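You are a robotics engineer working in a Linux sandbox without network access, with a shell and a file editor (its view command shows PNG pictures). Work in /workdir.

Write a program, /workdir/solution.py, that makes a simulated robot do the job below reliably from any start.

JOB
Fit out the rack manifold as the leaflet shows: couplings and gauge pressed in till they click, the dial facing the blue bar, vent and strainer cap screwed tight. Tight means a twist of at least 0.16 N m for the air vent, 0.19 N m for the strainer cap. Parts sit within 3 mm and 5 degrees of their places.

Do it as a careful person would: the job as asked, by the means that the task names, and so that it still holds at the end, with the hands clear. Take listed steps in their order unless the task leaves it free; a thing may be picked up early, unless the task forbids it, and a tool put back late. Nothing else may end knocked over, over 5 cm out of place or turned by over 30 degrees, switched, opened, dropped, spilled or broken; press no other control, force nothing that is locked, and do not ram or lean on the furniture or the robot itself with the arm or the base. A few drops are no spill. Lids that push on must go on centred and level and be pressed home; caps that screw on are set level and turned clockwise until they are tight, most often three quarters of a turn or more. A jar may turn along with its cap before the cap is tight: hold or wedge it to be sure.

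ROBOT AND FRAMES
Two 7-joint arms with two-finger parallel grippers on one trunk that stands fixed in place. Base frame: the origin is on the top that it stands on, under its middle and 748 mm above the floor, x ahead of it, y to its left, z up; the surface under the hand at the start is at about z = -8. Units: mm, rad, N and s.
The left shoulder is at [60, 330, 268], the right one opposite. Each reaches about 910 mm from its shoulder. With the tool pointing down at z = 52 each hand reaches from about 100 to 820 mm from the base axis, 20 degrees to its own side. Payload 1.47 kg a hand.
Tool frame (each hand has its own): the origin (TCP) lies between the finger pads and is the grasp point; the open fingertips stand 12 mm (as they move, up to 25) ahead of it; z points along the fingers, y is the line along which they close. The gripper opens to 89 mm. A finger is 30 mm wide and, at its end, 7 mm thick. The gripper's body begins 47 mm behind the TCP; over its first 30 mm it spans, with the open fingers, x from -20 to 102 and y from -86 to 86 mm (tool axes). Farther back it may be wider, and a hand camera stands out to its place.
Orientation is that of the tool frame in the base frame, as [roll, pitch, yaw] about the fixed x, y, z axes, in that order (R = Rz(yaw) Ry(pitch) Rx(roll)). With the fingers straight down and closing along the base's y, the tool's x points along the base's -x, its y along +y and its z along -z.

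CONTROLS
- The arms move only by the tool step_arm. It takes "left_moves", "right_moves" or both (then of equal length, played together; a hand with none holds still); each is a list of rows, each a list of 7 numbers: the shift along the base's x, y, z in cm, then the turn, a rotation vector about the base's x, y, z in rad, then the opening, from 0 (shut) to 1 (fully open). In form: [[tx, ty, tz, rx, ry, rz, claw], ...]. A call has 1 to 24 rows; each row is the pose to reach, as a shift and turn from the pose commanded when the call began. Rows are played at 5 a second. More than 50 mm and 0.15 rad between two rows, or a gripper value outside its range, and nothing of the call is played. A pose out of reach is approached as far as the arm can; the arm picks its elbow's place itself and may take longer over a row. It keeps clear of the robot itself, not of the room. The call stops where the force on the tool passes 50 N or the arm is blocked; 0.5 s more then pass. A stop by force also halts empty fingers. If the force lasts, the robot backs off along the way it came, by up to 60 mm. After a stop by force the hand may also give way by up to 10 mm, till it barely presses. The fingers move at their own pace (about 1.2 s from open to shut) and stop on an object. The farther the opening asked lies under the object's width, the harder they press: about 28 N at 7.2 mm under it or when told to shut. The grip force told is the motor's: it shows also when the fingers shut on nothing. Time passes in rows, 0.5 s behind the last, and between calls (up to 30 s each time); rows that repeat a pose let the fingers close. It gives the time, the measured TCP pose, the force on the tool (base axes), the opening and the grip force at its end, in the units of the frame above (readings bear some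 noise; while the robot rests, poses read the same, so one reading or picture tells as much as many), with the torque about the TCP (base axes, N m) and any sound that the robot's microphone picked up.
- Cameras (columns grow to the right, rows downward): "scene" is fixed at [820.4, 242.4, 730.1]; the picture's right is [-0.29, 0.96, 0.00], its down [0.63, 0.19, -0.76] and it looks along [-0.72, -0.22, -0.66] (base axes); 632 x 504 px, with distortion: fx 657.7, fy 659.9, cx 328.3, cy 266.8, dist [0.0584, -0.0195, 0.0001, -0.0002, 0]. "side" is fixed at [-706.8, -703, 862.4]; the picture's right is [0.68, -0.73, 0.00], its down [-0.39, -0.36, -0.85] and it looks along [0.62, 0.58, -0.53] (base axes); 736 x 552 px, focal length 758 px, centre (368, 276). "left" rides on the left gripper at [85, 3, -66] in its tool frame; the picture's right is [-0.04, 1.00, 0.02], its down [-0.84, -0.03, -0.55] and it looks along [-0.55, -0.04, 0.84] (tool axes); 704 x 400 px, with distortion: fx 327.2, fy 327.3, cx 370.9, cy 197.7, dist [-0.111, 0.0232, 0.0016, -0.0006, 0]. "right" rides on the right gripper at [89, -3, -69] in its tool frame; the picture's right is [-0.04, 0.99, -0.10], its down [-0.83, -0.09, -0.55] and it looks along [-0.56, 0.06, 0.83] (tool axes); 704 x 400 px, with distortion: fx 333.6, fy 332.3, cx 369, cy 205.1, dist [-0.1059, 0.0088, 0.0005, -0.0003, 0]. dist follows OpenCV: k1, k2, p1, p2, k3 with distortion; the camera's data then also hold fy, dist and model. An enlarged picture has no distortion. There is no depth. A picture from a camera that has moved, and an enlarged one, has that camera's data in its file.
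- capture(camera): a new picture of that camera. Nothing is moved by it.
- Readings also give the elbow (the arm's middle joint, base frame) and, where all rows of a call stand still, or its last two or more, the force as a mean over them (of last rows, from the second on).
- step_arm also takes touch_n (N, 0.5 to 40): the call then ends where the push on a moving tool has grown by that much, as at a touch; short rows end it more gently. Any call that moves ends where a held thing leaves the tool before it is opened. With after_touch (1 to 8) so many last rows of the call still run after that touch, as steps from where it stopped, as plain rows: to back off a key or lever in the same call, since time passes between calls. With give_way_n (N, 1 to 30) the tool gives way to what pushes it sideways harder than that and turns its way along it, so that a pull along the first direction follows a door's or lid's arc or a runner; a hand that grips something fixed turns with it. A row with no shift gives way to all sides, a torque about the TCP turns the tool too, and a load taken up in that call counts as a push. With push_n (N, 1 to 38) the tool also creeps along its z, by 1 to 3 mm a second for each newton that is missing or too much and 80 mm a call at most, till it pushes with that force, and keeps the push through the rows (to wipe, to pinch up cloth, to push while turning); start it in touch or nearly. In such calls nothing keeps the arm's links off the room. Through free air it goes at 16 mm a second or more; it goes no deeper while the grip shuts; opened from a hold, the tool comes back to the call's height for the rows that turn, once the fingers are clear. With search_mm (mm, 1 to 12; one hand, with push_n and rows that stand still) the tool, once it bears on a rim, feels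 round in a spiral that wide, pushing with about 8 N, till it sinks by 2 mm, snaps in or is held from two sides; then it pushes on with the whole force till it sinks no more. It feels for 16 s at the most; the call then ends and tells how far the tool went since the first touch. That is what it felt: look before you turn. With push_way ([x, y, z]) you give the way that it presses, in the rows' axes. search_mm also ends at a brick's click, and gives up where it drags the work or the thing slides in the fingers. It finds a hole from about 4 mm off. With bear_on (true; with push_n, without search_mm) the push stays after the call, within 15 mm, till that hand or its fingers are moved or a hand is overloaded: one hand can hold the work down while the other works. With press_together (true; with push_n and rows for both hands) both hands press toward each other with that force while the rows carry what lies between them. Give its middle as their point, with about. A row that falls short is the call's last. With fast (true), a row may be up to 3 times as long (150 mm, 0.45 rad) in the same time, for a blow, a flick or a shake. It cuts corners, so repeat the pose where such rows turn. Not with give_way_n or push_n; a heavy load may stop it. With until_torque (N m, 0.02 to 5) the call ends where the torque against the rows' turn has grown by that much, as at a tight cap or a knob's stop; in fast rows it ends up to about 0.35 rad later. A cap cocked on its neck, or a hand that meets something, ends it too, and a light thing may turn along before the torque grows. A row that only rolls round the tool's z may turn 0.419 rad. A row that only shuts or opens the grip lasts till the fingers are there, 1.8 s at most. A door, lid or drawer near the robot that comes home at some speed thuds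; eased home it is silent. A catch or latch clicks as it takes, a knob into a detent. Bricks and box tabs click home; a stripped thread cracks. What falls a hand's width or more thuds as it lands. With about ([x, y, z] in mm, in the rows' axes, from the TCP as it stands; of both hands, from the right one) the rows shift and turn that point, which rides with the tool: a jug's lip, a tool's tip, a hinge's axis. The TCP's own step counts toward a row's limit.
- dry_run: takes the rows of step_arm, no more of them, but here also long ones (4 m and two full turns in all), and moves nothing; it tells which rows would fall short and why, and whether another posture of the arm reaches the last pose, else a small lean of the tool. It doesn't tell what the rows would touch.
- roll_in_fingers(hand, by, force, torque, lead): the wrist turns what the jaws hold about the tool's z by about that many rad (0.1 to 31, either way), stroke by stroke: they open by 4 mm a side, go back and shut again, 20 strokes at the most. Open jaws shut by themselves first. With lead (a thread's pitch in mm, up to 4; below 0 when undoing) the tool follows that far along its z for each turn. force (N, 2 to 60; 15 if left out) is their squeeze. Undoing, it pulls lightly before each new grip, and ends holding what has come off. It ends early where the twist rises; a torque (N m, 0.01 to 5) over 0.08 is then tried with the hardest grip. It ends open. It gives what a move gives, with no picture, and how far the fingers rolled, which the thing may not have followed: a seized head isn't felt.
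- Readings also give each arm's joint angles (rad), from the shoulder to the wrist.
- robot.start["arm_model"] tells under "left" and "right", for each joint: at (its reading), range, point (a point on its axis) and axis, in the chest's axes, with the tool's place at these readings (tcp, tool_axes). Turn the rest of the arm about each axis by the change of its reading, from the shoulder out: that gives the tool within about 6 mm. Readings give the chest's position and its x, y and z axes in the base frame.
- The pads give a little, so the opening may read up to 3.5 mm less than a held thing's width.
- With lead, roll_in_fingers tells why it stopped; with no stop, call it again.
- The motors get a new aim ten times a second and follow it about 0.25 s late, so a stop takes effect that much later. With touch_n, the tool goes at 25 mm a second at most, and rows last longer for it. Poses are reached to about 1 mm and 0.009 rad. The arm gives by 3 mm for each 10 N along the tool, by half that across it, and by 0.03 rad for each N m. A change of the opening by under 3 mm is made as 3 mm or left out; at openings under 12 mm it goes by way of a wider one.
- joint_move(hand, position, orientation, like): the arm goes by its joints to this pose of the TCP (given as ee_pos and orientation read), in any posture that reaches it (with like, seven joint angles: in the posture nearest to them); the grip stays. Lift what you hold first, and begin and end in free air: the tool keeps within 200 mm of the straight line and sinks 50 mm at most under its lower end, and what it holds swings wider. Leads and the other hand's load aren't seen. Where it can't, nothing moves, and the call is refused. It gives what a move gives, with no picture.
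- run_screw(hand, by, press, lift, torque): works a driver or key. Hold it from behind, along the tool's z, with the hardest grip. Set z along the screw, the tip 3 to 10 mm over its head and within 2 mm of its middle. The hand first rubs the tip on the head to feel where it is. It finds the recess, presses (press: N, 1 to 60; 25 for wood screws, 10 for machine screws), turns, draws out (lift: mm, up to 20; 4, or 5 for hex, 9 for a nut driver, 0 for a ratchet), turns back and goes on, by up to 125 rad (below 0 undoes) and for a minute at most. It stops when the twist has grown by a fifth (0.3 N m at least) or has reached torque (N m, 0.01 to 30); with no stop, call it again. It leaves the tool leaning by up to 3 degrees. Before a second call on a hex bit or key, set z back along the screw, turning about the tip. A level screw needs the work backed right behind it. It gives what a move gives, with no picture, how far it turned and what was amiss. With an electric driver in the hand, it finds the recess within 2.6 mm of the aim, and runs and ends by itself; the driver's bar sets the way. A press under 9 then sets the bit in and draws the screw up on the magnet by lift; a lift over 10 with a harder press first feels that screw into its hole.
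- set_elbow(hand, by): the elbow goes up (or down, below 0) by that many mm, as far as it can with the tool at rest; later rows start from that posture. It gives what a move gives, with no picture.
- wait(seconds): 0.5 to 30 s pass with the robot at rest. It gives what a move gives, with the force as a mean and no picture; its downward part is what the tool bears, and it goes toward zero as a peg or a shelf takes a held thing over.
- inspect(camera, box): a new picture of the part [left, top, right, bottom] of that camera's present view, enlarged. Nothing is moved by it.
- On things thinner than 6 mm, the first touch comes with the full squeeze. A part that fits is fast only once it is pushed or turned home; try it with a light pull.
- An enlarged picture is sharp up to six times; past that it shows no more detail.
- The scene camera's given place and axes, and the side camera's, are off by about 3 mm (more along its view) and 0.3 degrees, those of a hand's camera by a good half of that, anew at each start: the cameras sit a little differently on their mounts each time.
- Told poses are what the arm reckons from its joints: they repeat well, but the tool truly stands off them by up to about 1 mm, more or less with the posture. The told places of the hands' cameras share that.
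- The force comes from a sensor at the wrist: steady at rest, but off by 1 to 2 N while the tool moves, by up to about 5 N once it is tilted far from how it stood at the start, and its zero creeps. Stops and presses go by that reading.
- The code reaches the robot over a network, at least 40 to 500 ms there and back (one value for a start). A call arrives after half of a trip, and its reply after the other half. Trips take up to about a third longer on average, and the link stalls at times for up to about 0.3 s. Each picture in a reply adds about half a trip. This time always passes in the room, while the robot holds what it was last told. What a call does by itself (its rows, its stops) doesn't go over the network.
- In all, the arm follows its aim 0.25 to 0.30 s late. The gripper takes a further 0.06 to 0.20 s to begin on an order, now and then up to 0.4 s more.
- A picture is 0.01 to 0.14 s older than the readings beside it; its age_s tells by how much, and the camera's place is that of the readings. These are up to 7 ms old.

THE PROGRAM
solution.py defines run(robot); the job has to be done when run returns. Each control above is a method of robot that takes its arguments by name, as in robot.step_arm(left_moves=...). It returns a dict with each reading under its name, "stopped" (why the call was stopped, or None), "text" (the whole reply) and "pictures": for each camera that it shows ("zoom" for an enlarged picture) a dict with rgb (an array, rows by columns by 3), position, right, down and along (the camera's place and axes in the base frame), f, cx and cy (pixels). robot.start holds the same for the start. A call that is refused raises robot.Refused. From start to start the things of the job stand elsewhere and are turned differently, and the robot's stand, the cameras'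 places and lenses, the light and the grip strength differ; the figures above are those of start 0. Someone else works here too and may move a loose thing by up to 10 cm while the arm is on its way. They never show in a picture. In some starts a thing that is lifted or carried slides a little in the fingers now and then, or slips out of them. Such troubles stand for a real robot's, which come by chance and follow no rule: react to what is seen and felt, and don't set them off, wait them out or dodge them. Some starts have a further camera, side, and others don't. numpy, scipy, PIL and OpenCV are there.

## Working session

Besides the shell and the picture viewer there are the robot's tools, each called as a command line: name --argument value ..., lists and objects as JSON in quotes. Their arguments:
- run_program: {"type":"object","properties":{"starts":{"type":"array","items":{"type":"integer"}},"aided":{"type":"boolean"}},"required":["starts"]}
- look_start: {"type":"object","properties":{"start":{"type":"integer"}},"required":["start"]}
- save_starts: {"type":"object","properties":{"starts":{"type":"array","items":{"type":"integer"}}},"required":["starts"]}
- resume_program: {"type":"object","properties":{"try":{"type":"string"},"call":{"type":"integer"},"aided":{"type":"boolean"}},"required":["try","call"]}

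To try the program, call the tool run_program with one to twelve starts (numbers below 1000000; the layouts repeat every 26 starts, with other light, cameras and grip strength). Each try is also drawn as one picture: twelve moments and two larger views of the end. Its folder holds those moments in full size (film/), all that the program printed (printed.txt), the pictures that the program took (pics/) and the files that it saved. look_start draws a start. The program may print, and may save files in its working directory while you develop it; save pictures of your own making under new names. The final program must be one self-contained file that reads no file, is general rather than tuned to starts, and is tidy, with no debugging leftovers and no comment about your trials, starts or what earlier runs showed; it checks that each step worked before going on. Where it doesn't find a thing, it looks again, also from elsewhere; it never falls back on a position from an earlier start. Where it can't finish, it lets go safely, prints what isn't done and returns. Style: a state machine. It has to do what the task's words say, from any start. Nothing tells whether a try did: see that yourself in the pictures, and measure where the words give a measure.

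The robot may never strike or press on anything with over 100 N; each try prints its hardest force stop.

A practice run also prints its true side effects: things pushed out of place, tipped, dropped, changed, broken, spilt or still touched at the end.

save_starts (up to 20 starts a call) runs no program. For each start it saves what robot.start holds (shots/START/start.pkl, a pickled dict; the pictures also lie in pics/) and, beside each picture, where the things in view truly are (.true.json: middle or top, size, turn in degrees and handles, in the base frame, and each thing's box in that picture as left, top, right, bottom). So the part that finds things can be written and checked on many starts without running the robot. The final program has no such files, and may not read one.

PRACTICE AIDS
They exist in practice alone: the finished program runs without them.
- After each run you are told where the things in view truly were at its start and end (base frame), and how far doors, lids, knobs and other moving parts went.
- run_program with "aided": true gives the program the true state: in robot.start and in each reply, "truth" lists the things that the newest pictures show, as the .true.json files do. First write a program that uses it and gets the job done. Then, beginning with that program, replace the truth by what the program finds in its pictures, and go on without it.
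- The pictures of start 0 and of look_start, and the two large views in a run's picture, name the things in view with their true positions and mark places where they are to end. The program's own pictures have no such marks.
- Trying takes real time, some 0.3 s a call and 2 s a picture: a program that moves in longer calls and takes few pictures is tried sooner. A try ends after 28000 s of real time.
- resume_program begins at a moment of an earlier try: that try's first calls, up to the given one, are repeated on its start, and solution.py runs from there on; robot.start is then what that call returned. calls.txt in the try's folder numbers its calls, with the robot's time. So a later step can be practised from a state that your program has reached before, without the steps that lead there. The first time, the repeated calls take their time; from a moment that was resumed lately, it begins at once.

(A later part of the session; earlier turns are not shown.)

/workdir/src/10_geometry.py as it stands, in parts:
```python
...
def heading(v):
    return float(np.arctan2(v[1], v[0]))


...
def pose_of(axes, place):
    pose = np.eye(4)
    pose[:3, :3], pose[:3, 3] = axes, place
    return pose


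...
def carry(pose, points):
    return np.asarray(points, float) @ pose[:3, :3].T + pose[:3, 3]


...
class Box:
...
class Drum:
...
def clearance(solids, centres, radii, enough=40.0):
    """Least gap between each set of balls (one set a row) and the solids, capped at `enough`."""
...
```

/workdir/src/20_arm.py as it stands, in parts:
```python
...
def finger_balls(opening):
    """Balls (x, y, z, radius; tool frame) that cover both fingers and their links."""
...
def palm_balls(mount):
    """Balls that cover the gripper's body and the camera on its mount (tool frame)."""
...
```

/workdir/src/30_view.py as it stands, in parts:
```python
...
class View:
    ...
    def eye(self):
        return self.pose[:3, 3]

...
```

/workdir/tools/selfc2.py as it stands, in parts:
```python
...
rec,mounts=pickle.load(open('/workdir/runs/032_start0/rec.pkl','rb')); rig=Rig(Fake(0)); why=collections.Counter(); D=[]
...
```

```bash
cd /workdir && cat src/80_survey.py src/85_hands.py
```

```text
# ----------------------------------------------------------------------------
# Looking about
# ----------------------------------------------------------------------------
FEWEST_DIAL_MARKS = 0.04


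class Scout:
    """Moves the arms, one at a time, and looks with their cameras."""

    def __init__(self, rig, room):
        self.rig, self.room = rig, room

    def park(self, hand):
        posture = park_posture(self.rig.arms[hand])
        place = self.rig.arms[hand].chain(posture[None])[2][0, :3, 3]
        if norm(self.rig.pose(hand)[:3, 3] - place) > 30:
            Planner(self.rig, hand, self.room.solids()).travel(posture)

    def go(self, hand, posture, pose, load=None, without=None):
        """Brings one hand to a pose, with the other arm out of the way."""
        self.park(other(hand))
        Planner(self.rig, hand, self.room.solids(without), load=load).travel(posture, pose)

    def look_at(self, target, distance, sights, hands=HANDS, rights=None):
        """A picture of a place, taken from the earliest of the directions `sights` that is easy to reach; or None."""
        rights = [level(angle) for angle in around(8)] if rights is None else rights
        cameras = np.array([pose_of(axes_from(-sight, right), target + distance * unit(sight))
                            for sight in sights for right in rights])
        options = []
        for hand in hands:
            planner = Planner(self.rig, hand, self.room.solids(), other_parked=True)
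            poses = cameras @ inverse(self.rig.mounts[hand])
            index, postures, cost = planner.reach(poses)
            cost += planner.effort(postures) + 2 * (index // len(rights)) / len(sights)
            options += [(cost[k], hand, postures[k], poses[index[k]]) for k in np.argsort(cost)[:2]]
        for _, hand, posture, pose in sorted(options, key=lambda option: option[0]):
            try:
                self.go(hand, posture, pose)
            except NoWay:
                continue
            return self.rig.look(hand)
        return None

    def look_down(self, target, distance, hands=HANDS):
        inward = -unit(target * [1, 1, 0])
        return self.look_at(target, distance, [UP + lean * inward for lean in (0, -0.3, 0.3, 0.7)], hands)

    def look_for(self, kind, place):
        """Looks for a lacking part, first around a place and then all over the bench. Tells whether it was found."""
        room = self.room
        place, lacking = np.r_[place[:2], room.bench], room.lacking(kind)
        looks = [(place, 330, None), (place, 520, None)]
        looks += [(place, 280, angle) for angle in room.manifold.numbers[3] + around(4)]
        looks += [(room.manifold.at([u, v, 0]), 380, None) for v in (-130, 130) for u in (-420, -140, 140, 420)]
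        looks += [(np.array([x, y, room.bench]), 520, None) for y in (-600, 0, 600) for x in (550, 100)]
        for target, distance, side in looks if lacking else ():
            if side is None:
                view = self.look_down(target, distance)
            else:
                view = self.look_at(target, distance, [UP + lean * level(side) for lean in (0.6, 0.35)])
            if view and room.take_in([view], kind) and room.lacking(kind) < lacking:
                return True
        return not lacking

    def sees_in_port(self, part, port):
        """Whether a look from above shows a part standing in its port."""
        view = self.look_down(part.centre, 210)
        if not view or (port in PORTS and see_mouth(view, self.room.manifold, port) is not None):
            return False
        DBG.log("IN PORT", patch_for(view, self.room.cover(view), part, 1.0).judge(part))  #DBG
        return patch_for(view, self.room.cover(view), part, 1.0).judge(part)[1] > 0.4

    def sees_dial_in_front(self, gauge):
        """Whether the dial is on the face that the gauge's x points to, rather than on the other."""
        marks = {}
        for side in (1, -1):
            sights = [turn(aside * UP) @ gauge.pose[:3, 0] * side + rise * UP for rise in (0.8, 1.1, 1.5)
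                      for aside in (0, -0.35, 0.35)]
            view = self.look_at(gauge.at(gauge.kind.head[0]), 190, sights)
            if view:
                marks[side] = dial_marks(view, gauge)
                DBG.log("DIAL marks", side, marks[side]); DBG.true_miss(gauge); DBG.note("dial", pose=gauge.pose, side=side)  #DBG
                if marks[side] > 2 * FEWEST_DIAL_MARKS:
                    break
        if not marks:
            raise Setback("no hand gets a look at the dial")
        return marks.get(1, FEWEST_DIAL_MARKS) > marks.get(-1, FEWEST_DIAL_MARKS)

    def first_views(self):
        """Pictures in which the manifold may show: from where the cameras stand, then from all around."""
        yield from (self.rig.look(camera) for camera in self.rig.lenses)
        for angle, radius in ((-0.5, 380), (0.5, 380), (0, 600), (-1.0, 600), (1.0, 600), (-1.6, 600), (1.6, 600)):
            view = self.look_down(radius * level(angle), 540)
            if view:
                yield view

    def survey(self):
        """Finds the manifold, the leaflet and the parts, and calibrates the cameras on the manifold's ports."""
        rig, room = self.rig, self.room
        views, glimpses, scores = [], {}, {}

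        def add(view):
            views.append(view)
            guess, scores[view] = find_manifold(view, room.bench)
            if scores[view] > 7:
                glimpses[view] = guess
            DBG.log("view", view.camera, scores[view], guess and guess.numbers)  #DBG

        def settle():
            best = glimpses[max(glimpses, key=scores.get)]
            agreeing = {view: guess for view, guess in glimpses.items()
                        if norm(guess.mouth("vent") - best.mouth("vent")) < 25}
            manifold, corrections = adjust(room.manifold or best, views, {} if room.manifold else agreeing)
            room.set_manifold(manifold)
            rig.corrections.update(corrections)
            around_it = manifold.at(lattice([-450, -200], [450, 120], 12, 0)).reshape(-1, 3)
            for camera in corrections:
                rig.bench_tones[camera] = bench_tones([view for view in views if view.camera == camera], around_it)
            for view in views:
                view.bench_tones = rig.bench_tones[view.camera]
            DBG.log("manifold", manifold.numbers * [1, 1, 1, 57.3, 100], {c: k[:3, 3] for c, k in corrections.items()})  #DBG

        for view in self.first_views():
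            add(view)
            if len(views) >= len(rig.lenses) and max(scores.values()) > (8.5 if len(glimpses) > 1 else 10.3):
                break
        if not glimpses:
            raise Setback("the manifold was not found")
        rough = glimpses[max(glimpses, key=scores.get)]
        stops = sorted(rough.at([(u, 0, 0) for u in (-370, -125, 125, 370)]), key=lambda stop: stop[1])
        for view in (self.look_down(stop, 540, [HANDS[int(stop[1] < 0)]]) for stop in stops):
            if view:
                add(view)
        settle()
        overviews = [view for view in views if view.camera in HANDS]
        for view in overviews:
            room.map_bench(view, room.cover(view))
        room.find_leaflet()
        room.map_unknown()

        close = []
        for hand in (views[-1].camera, other(views[-1].camera)):
            for angle, u in zip(rough.numbers[3] + around(4) + np.pi / 4, (-30, 70, -30, 70)):
                out = level(angle)
                view = self.look_at(room.manifold.at([u, 0, 60]), 230, [UP + lean * out for lean in (0.45, 0.2, 0)],
                                    [hand], [np.cross(out, UP)])
                close += [view] if view else []
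        views += close
        settle()
        room.take_in(overviews + close)
# ----------------------------------------------------------------------------
# Taking, setting and fastening
# ----------------------------------------------------------------------------
SQUEEZE = 12.0  # how far under a part's width the jaws are told to shut
LIGHT_PUSH = 6.0  # N
HARDEST_PRESS = 42.0  # N
THREAD_PITCH = 1.2
LARGEST_SLIP = 4.5


class Misplaced(Setback):
    """A part is not where it was taken to be."""


@dataclass
class Load:
    hand: str
    part: Part
    grip: Grip
    rest: str  # how the part rested when it was taken
    opening: float  # as it read then


class Handler:
    """The movements near the parts. Each starts above its place, and `withdraw` leads back there."""

    def __init__(self, rig, room, scout):
        self.rig, self.room, self.scout = rig, room, scout
        self.load = None
        self.approach = None

    def go(self, approach):
        rig, hand = self.rig, approach.hand
        self.approach = approach
        if self.load:
            balls = self.load.part.placed(inverse(self.load.grip.hold)).balls() + [0, 0, 0, 6]
            self.scout.go(hand, approach.posture, approach.above, balls)
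            return
        planner = Planner(rig, hand, self.room.solids(), approach.opening)
        if abs(rig.jaws[hand] - approach.opening) > 0.5 and planner.gap(rig.joints(hand)[None])[0] > 3:
            rig.set_jaws(hand, approach.opening)
        self.scout.go(hand, approach.posture, approach.above)
        if abs(rig.opening(hand) - approach.opening) > 2:
            rig.set_jaws(hand, approach.opening)

    def withdraw(self, gently=False):
        """Lifts the hand straight up to where its approach began. Tells whether nothing held it back."""
        hand, above = self.approach.hand, self.approach.above
        offset = (above - self.rig.aim[hand])[:3, 3]
        if norm(offset[:2]) < 25 and offset[2] > 2:
            goal = shifted(self.rig.aim[hand], offset[2] * UP)
            if not gently:
                self.rig.move(hand, goal, step=15)
            elif self.rig.glide(hand, goal, step=2, touch_n=2 * LIGHT_PUSH):
                return False
        self.approach = None
        return True

    def come_near(self, hand, goal, height):
        """Comes down through what should be free air to `height` above a pose."""
        for stage, step in ((height + 12, 5), (height, 3)):
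            for _ in range(3):
                before = self.rig.height(hand)
                if not self.rig.lower(hand, goal, stage, step):
                    break
                if before - self.rig.height(hand) < 2.5:
                    raise Misplaced(f"the {hand} hand met something on its way down")
                step = 1.5

    def feel_for(self, hand, goal, beyond):
        """Goes gently down to `beyond` under a pose. Gives the height above it of the first touch; or None."""
        zero = self.rig.force(hand)
        if not self.rig.lower(hand, goal, -beyond, 1.0):
            return None
        return self.rig.height(hand) - goal[2, 3] + 0.1 * (self.rig.force(hand) - zero)[2]

    def shut_on(self, hand, width):
        self.rig.set_jaws(hand, width - SQUEEZE)
        if not width - 5 < self.rig.opening(hand) < width + 3:
            raise Misplaced(f"the {hand} jaws read {self.rig.opening(hand):.0f} mm instead of {width:.0f} mm")

    def note_load(self, hand, part, grip):
        self.load = Load(hand, part, grip, part.rest, self.rig.opening(hand))
        self.room.forget(part)
        self.room.carried.append(part)

    def held_part(self):
        """The held part, placed where the hand has it now."""
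        self.load.part.pose = self.rig.pose(self.load.hand) @ inverse(self.load.grip.hold)
        return self.load.part

    def forget_load(self):
        self.room.forget(self.held_part())
        self.load = None

    def holds(self):
        """Whether the jaws still bear on something."""
        return self.rig.opening(self.load.hand) > self.rig.jaws[self.load.hand] + 2.5

    def check_load(self):
        """Makes sure, by the jaws and by the hand's camera, that the load sits as it should."""
        hand, part = self.load.hand, self.held_part()
        if abs(self.rig.opening(hand) - self.load.opening) > 3:
            raise Setback(f"the {part.kind.name} has slipped")
        view = self.rig.look(hand)
        slip, match = slip_seen(view, self.room.cover(view), part, self.rig.pose(hand))
        DBG.held(self, "slip %.1f match %.2f" % (slip, match))  #DBG
        if abs(slip) > LARGEST_SLIP:
            raise Setback(f"the {part.kind.name} sits {abs(slip):.0f} mm off in the fingers")

    def take(self, part, approach):
        """Shuts the jaws on a loose part. For a lying one, the fingertips first feel where the bench is."""
        rig, hand, grip = self.rig, approach.hand, approach.grip
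        goal = part.pose @ grip.hold
        rig.move(hand, shifted(goal, approach.lift * UP))
        if part.rest == "lying":
            spare = part.centre[2] - self.room.bench + Grip(grip.hold, rig.opening(hand), 0).lowest(EX)
            self.come_near(hand, goal, 4 - spare)
            error = self.feel_for(hand, shifted(goal, -spare * UP), 4.0)
            DBG.log("BENCH error", error)  #DBG
            rig.lower(hand, goal, error or 0, 2)
        else:
            self.come_near(hand, goal, 0)
        self.shut_on(hand, grip.width)
        DBG.log("TAKE miss", carry(inverse(goal), rig.pose(hand)[:3, 3]), "width", rig.opening(hand), grip.width)  #DBG
        self.note_load(hand, part, grip)

    def let_go(self):
        hand, opening = self.load.hand, self.rig.opening(self.load.hand)
        self.forget_load()
        self.rig.set_jaws(hand, opening + 3)
        self.rig.set_jaws(hand, max(opening + 7, self.approach.opening))

    def put_down(self, approach):
        hand = approach.hand
        for height, step in ((25, 5), (4, 2), (-4, 1)):
            self.rig.lower(hand, approach.pose, height, step)
        self.let_go()

    def sink(self, hand, goal, zero):
        """Lets the held part sink as far as a light push takes it. Gives how far the hand stays above `goal`."""
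        rig = self.rig
        for _ in range(10):
            before = rig.height(hand)
            rig.bear(hand, LIGHT_PUSH, zero, self.held_part().at(0))
            short, push = rig.height(hand) - goal[2, 3], (rig.force(hand) - zero)[2]
            DBG.log("SINK", short, rig.force(hand) - zero, (rig.pose(hand) - goal)[:2, 3])  #DBG
            if short < -4 or (before - rig.height(hand) < 0.35 and push > 0.65 * LIGHT_PUSH):
                break
            if short > 8 and push < TOUCH:
                rig.glide(hand, shifted(rig.aim[hand], -short * UP), 1.5, touch_n=TOUCH)
        return short

    def stays_in(self, hand, zero, contact):
        """Tries what the jaws hold with a light pull."""
        start = self.rig.aim[hand]
        self.rig.bear(hand, -LIGHT_PUSH, zero, contact)
        pull = (zero - self.rig.force(hand))[2]
        DBG.log("PULL", pull)  #DBG
        self.rig.glide(hand, start, step=2.5, rest=2)
        return pull > 0.4 * LIGHT_PUSH

    def set_in(self, approach, depth):
        """Leads the held part `depth` mm into the port under it, and lets go."""
        rig, hand, goal, kind = self.rig, approach.hand, approach.pose, self.load.part.kind
        self.come_near(hand, goal, depth + 8)
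        self.check_load()
        zero, rig.clicked = rig.force(hand), False
        short = self.feel_for(hand, goal, 3.0)
        DBG.log("SET", kind.name, "depth", depth, "short", short, (rig.pose(hand) - goal)[:3, 3])  #DBG
        for reach in (0, 4, 7):
            if reach:
                rig.search(hand, reach, 8)
                DBG.log("SEARCHED", (rig.pose(hand) - goal)[:3, 3])  #DBG
            short = self.sink(hand, goal, zero)
            if not self.holds():
                raise Setback(f"the {kind.name} has slipped")
            if short < max(0.4 * depth, 3) and (not kind.twist or self.stays_in(hand, zero, self.held_part().at(0))):
                break
        else:
            raise Setback(f"the {kind.name} does not go into its port")
        rig.bear(hand, 1.0, zero, self.held_part().at(0))
        self.let_go()

    def press(self, part, approach):
        """Presses a part down with the shut fingers till it clicks. Gives how far its top is then above home."""
        rig, hand = self.rig, approach.hand
        travel = part.kind.travel * part.scale
        self.come_near(hand, approach.pose, part.kind.entry + 2)
        zero = rig.force(hand)
        high = self.feel_for(hand, approach.pose, travel + 3)
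        DBG.log("PRESS", part.kind.name, "high", high)  #DBG
        if high is None or high > 0.7 * part.kind.entry:
            raise Misplaced(f"the {part.kind.name} does not stand in its port")
        top = part.at(part.kind.length)
        for push in (*np.arange(10, HARDEST_PRESS, 4), *[HARDEST_PRESS] * 3):
            rig.bear(hand, push, zero, top)
            if rig.clicked:
                break
        rig.bear(hand, 15, zero, top)
        rig.bear(hand, TOUCH, zero, top)
        DBG.log("PRESSED", push, rig.height(hand) - approach.pose[2, 3] + travel)  #DBG
        return rig.height(hand) - approach.pose[2, 3] + travel

    def grasp_in_port(self, part, approach):
        """Shuts the jaws on a part in its port, centred on it. Gives the force that reads as none."""
        rig, hand = self.rig, approach.hand
        self.come_near(hand, approach.pose, 0)
        zero = rig.force(hand)
        self.shut_on(hand, approach.grip.width)
        rig.bear(hand, 2.0, zero, part.centre)
        return zero

    def roll(self, hand, angle, pace=0.3, sink=0.0, **options):
        """Turns the hand about its own axis, clockwise as seen from behind. Gives how far it got, and if it was stopped."""
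        rig = self.rig
        start, before = rig.aim[hand], rig.pose(hand)
        shares = np.linspace(0, 1, int(abs(angle) / pace) + 2)[1:]
        poses = [start @ pose_of(turn(share * angle * UP), share * sink * UP) for share in shares]
        stopped = rig.follow(hand, poses + poses[-1:] * 2, **options)
        return angle / 2 + wrap(heading((inverse(before) @ rig.pose(hand))[:3, 0]) - angle / 2), stopped

    def tighten(self, hand, twist, slack, room_to_turn):
        """Turns on in small steps till the torque is well over `twist`. Gives how far it turned and the torque."""
        angle = torque = 0.0
        for _ in range(12):
            step = np.clip(1.6 * twist - torque, 0.03, 0.08)
            if torque > 1.5 * twist or angle + step > room_to_turn:
                break
            self.roll(hand, step, 0.02)
            angle, torque = angle + step, self.rig.torque(hand)[2] - slack
            DBG.log("TIGHTEN", angle, torque)  #DBG
        return angle, torque

    def screw(self, part, approach, ahead, back):
        """Screws a part in, by strokes that keep within the given angles, till it takes its twist."""
        rig, hand, kind = self.rig, approach.hand, part.kind
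        slack = rig.torque(hand)[2]
        zero = self.grasp_in_port(part, approach)
        angle = total = 0.0
        while total < 3.5 * np.pi * kind.travel / THREAD_PITCH:
            if ahead - angle < min(0.8, (ahead + back) / 2):
                rig.set_jaws(hand, approach.opening)
                angle += self.roll(hand, -back - angle, 0.4)[0]
                slack = rig.torque(hand)[2]
                self.shut_on(hand, approach.grip.width)
            if norm(rig.force(hand) - zero) > LIGHT_PUSH:
                rig.bear(hand, 2.0, zero, part.centre)
            stroke = ahead - angle
            gone, stopped = self.roll(hand, stroke, 0.2, stroke * THREAD_PITCH / (2 * np.pi), until_torque=0.6 * kind.twist)
            DBG.log("STROKE", gone, total + gone, rig.force(hand) - zero, rig.torque(hand)[2] - slack)  #DBG
            more, torque = self.tighten(hand, kind.twist, slack, stroke - gone) if stopped else (0, 0)
            angle, total = angle + gone + more, total + max(gone + more, 0.3)
            if torque > 1.2 * kind.twist:
                DBG.log("SCREWED", total)  #DBG
                rig.set_jaws(hand, approach.opening)
                return
        raise Misplaced(f"the {kind.name} turns without getting tight")
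```

```bash
cd /workdir && cat src/90_job.py; cat tools/build.py; cat tools/selfc2.py; ls tools exp runs
```

```text
# ----------------------------------------------------------------------------
# The job
# ----------------------------------------------------------------------------
MOST_ATTEMPTS = 20  # fresh plans and setbacks together, for each step


class Job:
    """A state machine: each state is a method that returns the next state."""

    def __init__(self, robot):
        self.rig = Rig(robot)
        self.room = Room(self.rig)
        self.scout = Scout(self.rig, self.room)
        self.tactics = Tactics(self.rig, self.room)
        self.handler = Handler(self.rig, self.room, self.scout)
        self.done = set()
        self.attempts = dict.fromkeys((None, *STEPS), 0)
        self.setbacks = {}  # the last one of each step
        self.port = None  # of the present step
        self.part = None  # that is being worked on
        self.plan = None
        self.to_move_early = []

    def run(self):
        state = self.survey
        while state:
            DBG.log("STATE", state.__name__, self.port)  #DBG
            try:
                state = state()
            except Setback as setback:
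                DBG.log("SETBACK", type(setback).__name__, setback)  #DBG
                self.setbacks[self.port] = setback
                self.attempts[self.port] += 1
                hopeless = self.attempts[self.port] > MOST_ATTEMPTS + 4
                state = None if state == self.finish else self.finish if hopeless else self.recover
        for port in STEPS:
            if port not in self.done:
                print(f"Not done: {port} ({self.setbacks.get(port, 'not reached')})")

    def survey(self):
        for hand in HANDS:
            self.rig.jaws[hand] = 0
            self.rig.rise(hand, max(0, 380 - self.rig.height(hand)))
        self.scout.survey()
        self.to_move_early = [part for part in self.room.loose if self.tactics.will_be_hemmed_in(part)]
        DBG.note("room", numbers=self.room.manifold.numbers, corr=self.rig.corrections, tones=self.rig.bench_tones)  #DBG
        return self.choose

    def choose(self):
        """Settles the next step, and the part and the grip for it."""
        DBG.checkpoint(self)  #DBG
        room = self.room
        ports = [port for port in STEPS if port not in self.done and self.attempts[port] < MOST_ATTEMPTS
                 and (port != "cap" or "strainer" in self.done)]
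        if not ports:
            return self.finish
        self.port = ports[0]
        self.attempts[self.port] += 1
        if self.port in room.in_ports:
            self.part = room.in_ports[self.port]
            return self.fasten
        if not any(part.kind is STEPS[self.port] for part in room.loose):
            self.part = room.seated(self.port)
            return self.find
        self.plan = None
        while self.to_move_early and not self.plan:
            part = self.to_move_early.pop()
            self.plan = self.tactics.relay(part) if part in room.loose else None
        self.plan = self.plan or self.tactics.plan_for(self.port)
        if not self.plan:
            raise Setback(f"no hand can get at the {STEPS[self.port].name}")
        self.part = self.plan.part
        DBG.log("PLAN", self.part.kind.name, self.part.centre, self.part.rest, self.plan.pick.hand, self.plan.port, "cost", self.plan.cost, "z", self.plan.pick.grip.hold[:3, 2], "x", self.plan.pick.grip.hold[:3, 0], "open", self.plan.pick.opening)  #DBG
        return self.pick

    def find(self):
        """Looks for a part that is not where it was taken to be: in its port, around that place, then all over."""
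        kind, room = self.part.kind, self.room
        room.forget(self.part)
        if kind is STEPS[self.port] and norm(self.part.centre - room.manifold.mouth(self.port)) < 120:
            part = room.seated(self.port, heading(self.part.pose[:3, 0]))
            if self.scout.sees_in_port(part, self.port):
                self.part = room.in_ports[self.port] = part
                return self.retake
        if not self.scout.look_for(kind, self.part.centre):
            self.attempts[self.port] += MOST_ATTEMPTS // 3
            raise Setback(f"the {kind.name} was not found")
        return self.choose

    def pick(self):
        part, approach = self.part, self.plan.pick
        self.handler.go(approach)
        self.room.take_in([self.rig.look(approach.hand)], part.kind)
        DBG.true_miss(part)  #DBG
        pose = part.pose @ approach.grip.hold
        if part not in self.room.loose:
            raise Misplaced(f"the {part.kind.name} is not where it was")
        if norm((pose - approach.pose)[:3, 3]) > 8 or norm(turn_between(pose, approach.pose)) > 0.2:
            raise Setback(f"the {part.kind.name} has moved")
        self.handler.take(part, approach)
        self.handler.withdraw()
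        return self.insert if self.plan.port else self.put_down

    def retake(self):
        """Takes a part out of its port again to set it in anew, unless it stays there at a light pull."""
        part, handler = self.part, self.handler
        approach = self.go(self.tactics.grasps_in_port(part, 16))
        zero = handler.grasp_in_port(part, approach)
        if handler.stays_in(approach.hand, zero, part.centre):
            self.rig.set_jaws(approach.hand, approach.opening)
            handler.withdraw()
            return self.fasten
        handler.note_load(approach.hand, part, approach.grip)
        return self.insert if handler.withdraw(gently=True) else self.leave_in_port

    def put_down(self):
        """Lays the held part on a free place of the bench, from where it is easy to take."""
        load = self.handler.load
        rests, onward = self.tactics.rests(load.part, load.rest)
        approach = self.go(self.tactics.put_downs(load.hand, load.part, load.grip, rests, onward))
        self.handler.put_down(approach)
        self.part.pose = rests[approach.index].pose
        self.room.loose.append(self.part)
        self.handler.withdraw()
        shown = self.room.take_in([self.rig.look(approach.hand)], self.part.kind)
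        DBG.true_miss(self.part)  #DBG
        return self.choose if self.part in shown else self.find

    def insert(self):
        load = self.handler.load
        approach = self.go(self.tactics.insertions(load.hand, load.part, load.grip, self.port))
        self.handler.check_load()
        self.handler.set_in(approach, self.tactics.depth(load.part, load.grip))
        return self.leave_in_port

    def leave_in_port(self):
        if self.handler.load:
            self.handler.let_go()
        self.part = self.room.in_ports[self.port] = self.room.seated(self.port, heading(self.part.pose[:3, 0]))
        hand = self.handler.approach.hand  #DBG
        self.handler.withdraw()
        DBG.peek(self.rig, hand, self.part)  #DBG
        return self.fasten

    def fasten(self):
        kind = self.part.kind
        if kind is STRAINER:
            return self.step_done
        return self.screw if kind.twist else self.face_dial if kind.head else self.press

    def press(self):
        high = self.handler.press(self.part, self.go(self.tactics.presses(self.part)))
        self.handler.withdraw()
        if not self.rig.clicked or high > 2.5:
            raise Misplaced(f"the {self.part.kind.name} did not click home")
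        return self.step_done

    def screw(self):
        def strokes(approach):
            return np.minimum(self.tactics.free_roll(approach, self.part), 2.2)

        approaches = [way for way in self.tactics.grasps_in_port(self.part, 10)[:10] if strokes(way).sum() > 0.4]
        approach = self.go(sorted(approaches, key=lambda way: way.cost + 6 / strokes(way).sum()))
        self.handler.screw(self.part, approach, *strokes(approach))
        self.handler.withdraw()
        return self.step_done

    def face_dial(self):
        """Sees on which face of the gauge the dial is, and turns that face toward the blue bar."""
        part, handler = self.part, self.handler
        wanted = heading(-self.room.manifold.pose[:3, 1])
        for turns_made in range(5):
            if not self.scout.sees_dial_in_front(part):
                part.pose = turned(part.pose, np.pi * UP)
            angle = wrap(heading(part.pose[:3, 0]) - wanted)
            DBG.log("DIAL off", angle)  #DBG
            if turns_made and abs(angle) < 0.02:
                return self.press
            turns = self.tactics.turns_in_port(part, angle)
            approach = self.go([way for way, _ in turns])
            angle = next(possible for way, possible in turns if way is approach)
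            handler.grasp_in_port(part, approach)
            handler.roll(approach.hand, angle + turn_between(approach.pose, self.rig.pose(approach.hand))[2], 0.15)
            facing = (self.rig.pose(approach.hand) @ inverse(approach.grip.hold))[:3, 0]
            part.pose = self.room.seated(self.port, heading(facing)).pose
            self.rig.set_jaws(approach.hand, approach.opening)
            handler.withdraw()
        raise Setback("the dial does not face the blue bar")

    def step_done(self):
        part = self.part
        part.pose = shifted(part.pose, -part.kind.travel * part.scale * UP)
        DBG.peek(self.rig, min(HANDS, key=lambda hand: norm(self.rig.pose(hand)[:3, 3] - part.centre)), part)  #DBG
        self.done.add(self.port)
        return self.choose

    def recover(self):
        """Gets the hand clear after a setback."""
        handler = self.handler
        if not self.port:
            return self.survey if self.attempts[None] < 3 else self.finish
        lost = isinstance(self.setbacks[self.port], Misplaced)
        if handler.load and not handler.holds():
            handler.forget_load()
            lost = True
        if handler.approach:
            self.tactics.failed.append(handler.approach)
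            if not handler.load:
                self.rig.set_jaws(handler.approach.hand, handler.approach.opening)
            if not handler.withdraw(gently=bool(handler.load)):
                return self.leave_in_port
        return self.put_down if handler.load else self.find if lost else self.choose

    def finish(self):
        for hand in HANDS:
            self.scout.park(hand)
        return None

    def go(self, approaches):
        """Brings a hand to the first of the approaches to which there is a clear way."""
        for approach in approaches[:5]:
            try:
                self.handler.go(approach)
            except NoWay:
                continue
            return approach
        raise NoWay("no hand can get there")


def run(robot):
    if 1: return DBG.main(Job(robot))  #DBG
    Job(robot).run()
"""python3 tools/build.py [--final] [--upto NN] [--out file] [extra files]"""
import sys,glob,re,os
a=sys.argv[1:]; final='--final' in a; upto=99; out='/workdir/solution.py'
if final: a.remove('--final')
if '--upto' in a: i=a.index('--upto'); upto=int(a[i+1]); del a[i:i+2]
if '--out' in a: i=a.index('--out'); out=a[i+1]; del a[i:i+2]
txt=''
for f in sorted(glob.glob('/workdir/src/*.py')):
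    if int(os.path.basename(f)[:2])>upto or (final and 'dbg' in f): continue
    txt+=open(f).read().rstrip('\n')+'\n\n\n'
for f in a: txt+=open(f).read()+'\n\n'
if final: txt=''.join(l for l in txt.splitlines(True) if not l.rstrip().endswith('#DBG'))
open(out,'w').write(txt.rstrip('\n')+'\n')
compile(txt,out,'exec')
import sys,re,collections; sys.path.insert(0,'/workdir/tools')
from rooms import *
rec,mounts=pickle.load(open('/workdir/runs/032_start0/rec.pkl','rb')); rig=Rig(Fake(0)); why=collections.Counter(); D=[]
for h,base,w,Ts,q,qo,txt in rec:
    m=re.search(r'\(row (\d+): ([^;]*); short by ([\d.]+) mm and ([\d.]+)',txt); why[h,base,m and m[2]]+=1
    if not m or 'body' not in m[2] or int(m[1])<2 or float(m[3])>12: continue
    r=int(m[1])-1; T=shifted(Ts[r],unit((Ts[0]-Ts[r])[:3,3])*float(m[3])); D.append((h,base,w,T))
if __name__=='__main__':
  print(why); res=collections.defaultdict(list)
  for h,base,w,T in D:
    pb=palm_balls(mounts[h]); S=[Drum([*base,-30],[*base,268],50)] if base[0] else stand_solids([])
    for ww in (w,):
        fb=finger_balls(ww); k=np.arange(len(fb))%(len(fb)//2)
        G={'tips':fb[k<30],'links':fb[k>=30],'palm':pb[:8],'body':pb[8:-2],'cam':pb[-2:]}
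        gg={a:clearance(S,carry(T,b[:,:3])[None],b[:,3],200.)[0] for a,b in G.items()}; a=min(gg,key=gg.get); res[base,round(w),a].append(gg[a])
  for k in sorted(res): print(k,np.sort(res[k]).round().astype(int))
exp:
b3.py
base.py
base2.py
e1.py
e10.py
e11.py
e12.py
e13.py
e2.py
e20.py
e21.py
e3.py
e4.py
e5.py
e6.py
e7.py
e8.py
e9.py
mk.sh
s1.py
s2.py

runs:
003_start0
005_start0
006_start0
007_start0
008_start0
009_start0
010_start0
011_start0
012_start0
013_start0
014_start0
015_start0
016_start0
017_start0
018_start0
019_start0
020_start0
021_start0
022_start0
023_start0
024_start0
025_start105
025_start107
025_start108
025_start110
025_start111
025_start115
025_start117
025_start119
025_start120
025_start123
025_start125
025_start129
026_start130
026_start136
026_start141
027_start131
027_start132
027_start133
027_start134
027_start135
027_start137
027_start138
027_start139
027_start140
027_start142
027_start143
027_start144
028_start145
028_start146
028_start147
028_start148
028_start149
028_start150
028_start151
028_start152
028_start153
028_start154
028_start155
029_start2
030_start14
030_start5
031_start5
032_start0

tools:
acc.py
build.py
cam.py
carve.py
det1.py
fitc.py
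held.py
leaf.py
lg.sh
log.sh
manifolds.pkl
meas1.py
mock.py
mont.py
off.py
ov.py
plan1.py
plot.py
res.py
room_0.pkl
room_1.pkl
room_10.pkl
room_11.pkl
room_12.pkl
room_13.pkl
room_14.pkl
room_15.pkl
room_16.pkl
room_17.pkl
room_18.pkl
room_19.pkl
room_2.pkl
room_20.pkl
room_21.pkl
room_22.pkl
room_23.pkl
room_24.pkl
room_25.pkl
room_3.pkl
room_4.pkl
room_5.pkl
room_6.pkl
room_7.pkl
room_8.pkl
room_9.pkl
rooms.py
selfc.py
selfc2.py
sv.py
t1.py
tight.py
truth.py
why.py
why2.py
```

```bash
cd /workdir && cat exp/e21.py; cat tools/rooms.py; cat tools/plan1.py; cat tools/lg.sh tools/log.sh; cat > tools/selfc3.py <<'E'
from selfc2 import *
arms=rig.arms
for shape in ('drum50','box50','box60','box63','box65'):
  res=collections.defaultdict(list)
  for h,base,w,T in D:
    if not base[0]: continue
    pb=palm_balls(mounts[h]); r=float(shape[-2:])
    S=[Drum([*base,-30],[*base,268],r)] if 'drum' in shape else [Box(pose_of(np.eye(3),[*base,0]),[-r,-r,-30],[r,r,268])]
    fb=finger_balls(w); k=np.arange(len(fb))%(len(fb)//2)
    G={'tips':fb[k<30],'links':fb[k>=30],'palm':pb[:8],'body':pb[8:-2],'cam':pb[-2:]}
    gg={a:clearance(S,carry(T,b[:,:3])[None],b[:,3],200.)[0] for a,b in G.items()}; a=min(gg,key=gg.get); res[a].append((gg[a],np.degrees(heading(T[:2,3]-base))))
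  print(shape)
  for k in sorted(res): 
    v=np.array(res[k]); print(' ',k,len(v),np.percentile(v[:,0],[0,10,25,50,75,90,100]).round())
  if shape=='drum50':
    v=np.vstack([np.array(x) for x in res.values()])
    for a in np.unique((v[:,1]/15).round()): print(a*15, np.sort(v[(v[:,1]/15).round()==a,0]).round().astype(int))
E
cd tools && python3 selfc3.py
```

```text
def run(robot):
    import pickle
    rig=Rig(robot); rec=[]; rng=np.random.default_rng(1); room=Room(rig); sc=Scout(rig,room)
    print(rig.arms['right'].low,rig.arms['right'].high,rig.arms['left'].low)
    for h in HANDS: rig.rise(h,max(0,380-rig.height(h)))
    def rays(h,base,angs,n):
        for k in range(n):
            a=rng.uniform(*angs); d=level(a); z=rng.choice([15,15,60,110]); A=rig.aim[h]
            R=turn(np.cross(UP,d)*rng.choice([0,0,.3,.6,.9]))@turn(d*rng.choice([0,0,-.5,.5]))@turn(UP*rng.uniform(-2.6,2.6))@A[:3,:3]
            Ts=[pose_of(R,np.array([*base,z])+d*r) for r in np.linspace(230,69,24)]
            rows=[[*((T-A)[:3,3]/10).tolist(),*turn_between(A,T).tolist(),rig.jaws[h]/FULL_OPENING] for T in Ts]
            rec.append((h,base,rig.opening(h),Ts,rig.joints(h),rig.joints(other(h)),robot.dry_run(**{h+'_moves':rows})['text']))
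    for h in HANDS:
        sc.park(other(h)); T=pose_of(axes_from(-UP,EX),[330,-100 if h=='left' else -330,400]); P=Planner(rig,h,room.solids()); i,q,c=P.reach([T]); P.travel(q[c.argmin()],T)
        for w in (0,40,88.7):
            rig.set_jaws(h,w); rays(h,(60,-330),(0,1.5) if h=='left' else (-1.2,1.2),60); rays(h,(0,0),(-.8,.8),20)
    pickle.dump((rec,rig.mounts),open('rec.pkl','wb')); print(rec[0][-1]); print(rec[-30][-1])
"""rebuild rooms from the survey runs, compare with truth; saves /tmp/room_N.pkl"""
import sys,time,glob; sys.path.insert(0,'/workdir/tools')
from off import *; from cam import *
g=lib(); globals().update(g)
NAME={'red coupling':'red port coupling','blue coupling':'blue port coupling','air vent':'air vent','strainer':'mesh strainer','strainer cap':'strainer cap','gauge':'push-in gauge'}
KINDS=list(dict.fromkeys(STEPS.values()))
def retone(vs,M):
    t={c:bench_tones([v for v in vs if v.camera==c],M.at(lattice([-450,-200],[450,120],12,0)).reshape(-1,3)) for c in {v.camera for v in vs}}
    for v in vs: v.bench_tones=t[v.camera]
def build(st,verbose=False):
    vs,no=views(g,'0*_start%d'%st); r=[n for n in no if n['tag']=='room'][0]; vs=[v for v in vs if v.n<=r['n']]; M=Manifold(*r['numbers']); T=truths(vs)
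    for v in vs: v.pose=v.told@r['corr'][v.camera]; v.bench_tones=r['tones'][v.camera]
    M,corr=adjust(M,vs,{}); rig=Rig(Fake(st%26)); room=Room(rig); room.set_manifold(M)
    retone(vs,M)
    hv=[v for v in vs if v.camera in HANDS]; far=[v for v in hv if v.eye[2]>340]; DBG.off='all' if verbose else 'quiet'
    for v in far: room.map_bench(v,room.cover(v))
    room.find_leaflet(); t0=time.time()
    room.take_in(hv)
    return room,T,(time.time()-t0)/len(hv)
def picture(room,T):
    im=np.zeros(room.bare.shape+(3,),np.uint8); im[room.bare]=(0,110,110)
    im[room.unknown[0].field<0]=(150,100,0); im[room.unknown[1].field<0]=(150,0,0); im[room.footprint(room.fixtures(),0)]=150
    im[room.footprint([s for p in room.loose for s in p.solids()],0)]=255
    return im[::-1,::-1][20:330,40:510].copy()
if __name__=='__main__':
    ims=[]; a=[int(x) for x in sys.argv[1:] if x!='-v']
    for st in a or range(130,145):
        room,T,dt=build(st,'-v' in sys.argv); left=list(room.loose); errs=[]; miss=[]
        for t in T:
            c=[p for p in left if NAME[p.kind.name]==t['name'] and norm(p.centre-t['centre'])<10]
            if c: left.remove(c[0]); errs.append('%s%.1f'%(t['name'][0],norm(c[0].centre-t['centre'])))
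            elif t['name'] in NAME.values(): miss.append((t['name'],t['centre'],t['tilt']))
        print(st,'%.1fs'%dt,*errs,'MISS' if miss else '',*miss)
        for p in left: print('    FP',p.kind.name,p.rest,p.centre.round(),np.array(p.marks))
        pickle.dump(dict(numbers=room.manifold.numbers,bare=room.bare,leaflet=[b.__dict__ for b in room.leaflet],loose=[(KINDS.index(p.kind),p.pose) for p in room.loose if p not in left]),open('/workdir/tools/room_%d.pkl'%(st%26),'wb'))
        ims.append(picture(room,T)); cv2.putText(ims[-1],str(st),(3,14),0,.5,(255,255,0),1)
    save(cv2.resize(vcat([hcat(ims[i:i+4]) for i in range(0,len(ims),4)]),None,fx=.8,fy=.8,interpolation=cv2.INTER_AREA))
import sys; sys.path.insert(0,'/workdir/tools')
from rooms import *
def load_room(l):
    d=pickle.load(open('/workdir/tools/room_%d.pkl'%l,'rb')); mk=Mock(l,g); rig=Rig(mk); room=Room(rig); room.set_manifold(Manifold(*d['numbers'])); room.bare=d['bare']
    for b in d['leaflet']: B=Box.__new__(Box); B.__dict__.update(b); room.leaflet.append(B)
    room.loose=[Part(KINDS[k],room.manifold.scale,p) for k,p in d['loose']]; room.map_unknown()
    for h in HANDS: q=park_posture(rig.arms[h]); mk.put(h,q,rig.arms[h].chain(q[None])[2][0])
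    rig.readings.update(mk.r); return rig,room
if __name__=='__main__':
  for l in map(int,sys.argv[1:]):
    rig,room=load_room(l); T=Tactics(rig,room); M=room.manifold; out=[]; t0=time.time()
    def relay(r):
        rs=T.rests(r.part,r.part.rest); d=T.put_downs(r.pick.hand,r.part,r.pick.grip,*rs)[0]; r.part.pose=rs[0][d.index].pose
        return 'R(%s)%s%.0f/%.0f>'%(r.part.kind.name[:3],r.pick.hand[0],r.pick.cost,r.pick.grip.width)
    for p in [p for p in room.loose if T.will_be_hemmed_in(p)]:
        r=T.relay(p); out.append('E'+(relay(r) if r else 'fail'))
    out.append('(%.0fs)'%(time.time()-t0))
    for port,K in STEPS.items():
        txt=''
        for k in range(4):
            r=T.plan_for(port)
            if not r or r.port: break
            txt+=relay(r)
        if r and r.port: p=r.part; txt+='%s%.0f'%(r.pick.hand[0],r.cost)
        else: p=[p for p in room.loose if p.kind is K][0]; txt+='NONE(%s %s)'%(port,p.centre.round())
        room.loose.remove(p); p=room.in_ports[port]=room.seated(port,M.numbers[3]-np.pi/2)
        if K in(RED,BLUE,GAUGE) and not T.presses(p): txt+='!press'
        if K.twist or K.head:
            n=max([sum(T.free_roll(a,p)) for a in T.grasps_in_port(p,10)[:10]],default=0)
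            if n<2: txt+='!roll%.1f'%n
        out.append(txt)
    print(l,'%.0fs'%(time.time()-t0),*out,flush=True)
# lg.sh RUN [width] : log without the calls
d=$(ls -d /workdir/runs/${1:-}* | tail -1); grep -v '\]   \. ' $d/log.txt | grep -v '\] view \|\] manifold\|\] leaflet' | sed 's/ cpu[0-9]* real[0-9]*//' | cut -c1-${2:-200}
d=$(ls -d /workdir/runs/${1:-}* | tail -1); cat $d/log.txt | sed 's/ cpu[0-9]* real[0-9]*//; s/ q \[[^]]* \([-0-9.]\+\) *\]/ q7 \1/; s/stopped in row/row/; s/(.* hand): the//' | cut -c1-${2:-230}
drum50
  body 41 [  8.  11.  17.  24.  66.  74. 125.]
  cam 38 [ 3.  8. 12. 17. 25. 30. 36.]
  links 71 [12. 16. 21. 26. 33. 36. 84.]
  palm 13 [15. 22. 29. 31. 42. 79. 81.]
  tips 146 [  1.   9.  14.  23.  29.  35. 108.]
-60.0 [ 5  7 17 17 19 23 24 26 26 26 27 31 32 65 65]
-45.0 [ 3  4  9 10 19 20 23 23 25 26 29 30 30 32 32 33 71]
-30.0 [ 2  9 10 12 14 20 25 25 26 29 30 32 33 33 33 34 35 35 51 68 70 74 79]
-15.0 [ 9 10 11 12 24 24 25 25 29 32 34 36 36 38 60]
-0.0 [15 19 21 21 22 22 23 23 25 26 26 26 28 28 30 34 35 35 35 35 35 36 36 36 36 36 37 47 66 78]
15.0 [ 9  9 10 14 14 15 15 19 20 22 23 24 24 24 25 25 25 27 30 30 31 31 31 31 33 35 35 36 37]
30.0 [ 4  6  6 10 12 12 14 15 16 16 16 17 17 19 19 19 20 20 20 21 21 21 21 22 23 23 24 25 26 27 27 29 29 29 31 31 32 33 33 33 34 35 35 36 36 38 42 64 66 73 77]
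45.0 [  2   4   4  13  13  13  15  15  15  16  17  17  17  18  18  18  18  19  19  19  19  19  20  21  21  21  22  23  23  24  24  24  24  25  28  28  29  30  30  31  31  33  36  36  79  81 125]
60.0 [ 1  1  1  3  3  4  9  9 10 11 12 13 14 14 15 15 16 17 17 17 17 18 18 18 19 20 21 21 22 24 25 25 25 26 26 27 28 29 29 29 30 31 36 66 75 81]
75.0 [  2   8  10  11  11  11  12  12  14  14  14  14  15  15  15  16  16  18  22  22  22  24  25  25  25  25  28  52  84 108]
90.0 [ 9 10 10 18 23 28]
box50
  body 46 [ -8.  -2.   6.  13.  49.  63. 105.]
  cam 37 [-11.  -6.   1.   7.  19.  23.  35.]
  links 67 [-4.  7. 10. 14. 22. 35. 71.]
  palm 16 [-6.  1.  8. 18. 31. 59. 61.]
  tips 143 [-11.  -2.   5.  12.  19.  29. 105.]
box60
  body 47 [-20. -14.  -5.   1.  37.  50.  91.]
  cam 36 [-21. -18. -10.  -4.   8.  12.  21.]
  links 65 [-14.  -4.  -2.   4.  12.  25.  61.]
  palm 18 [-18. -13.  -4.  12.  23.  46.  53.]
  tips 143 [-21. -12.  -7.   1.   9.  18.  95.]
box63
  body 48 [-24. -18. -10.  -3.  33.  47.  86.]
  cam 36 [-24. -21. -13.  -7.   5.   9.  18.]
  links 67 [-17.  -8.  -5.   1.   8.  22.  58.]
  palm 17 [-21. -14.  -4.   9.  20.  42.  50.]
  tips 141 [-24. -15. -10.  -2.   6.  16.  92.]
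box65
  body 48 [-26. -21. -13.  -5.  30.  43.  83.]
  cam 36 [-26. -23. -15.  -9.   3.   7.  16.]
  links 64 [-19.  -9.  -7.  -0.   7.  20.  56.]
  palm 21 [-23. -11.  -6.   5.  18.  44.  48.]
  tips 140 [-26. -17. -12.  -4.   4.  14.  90.]
```

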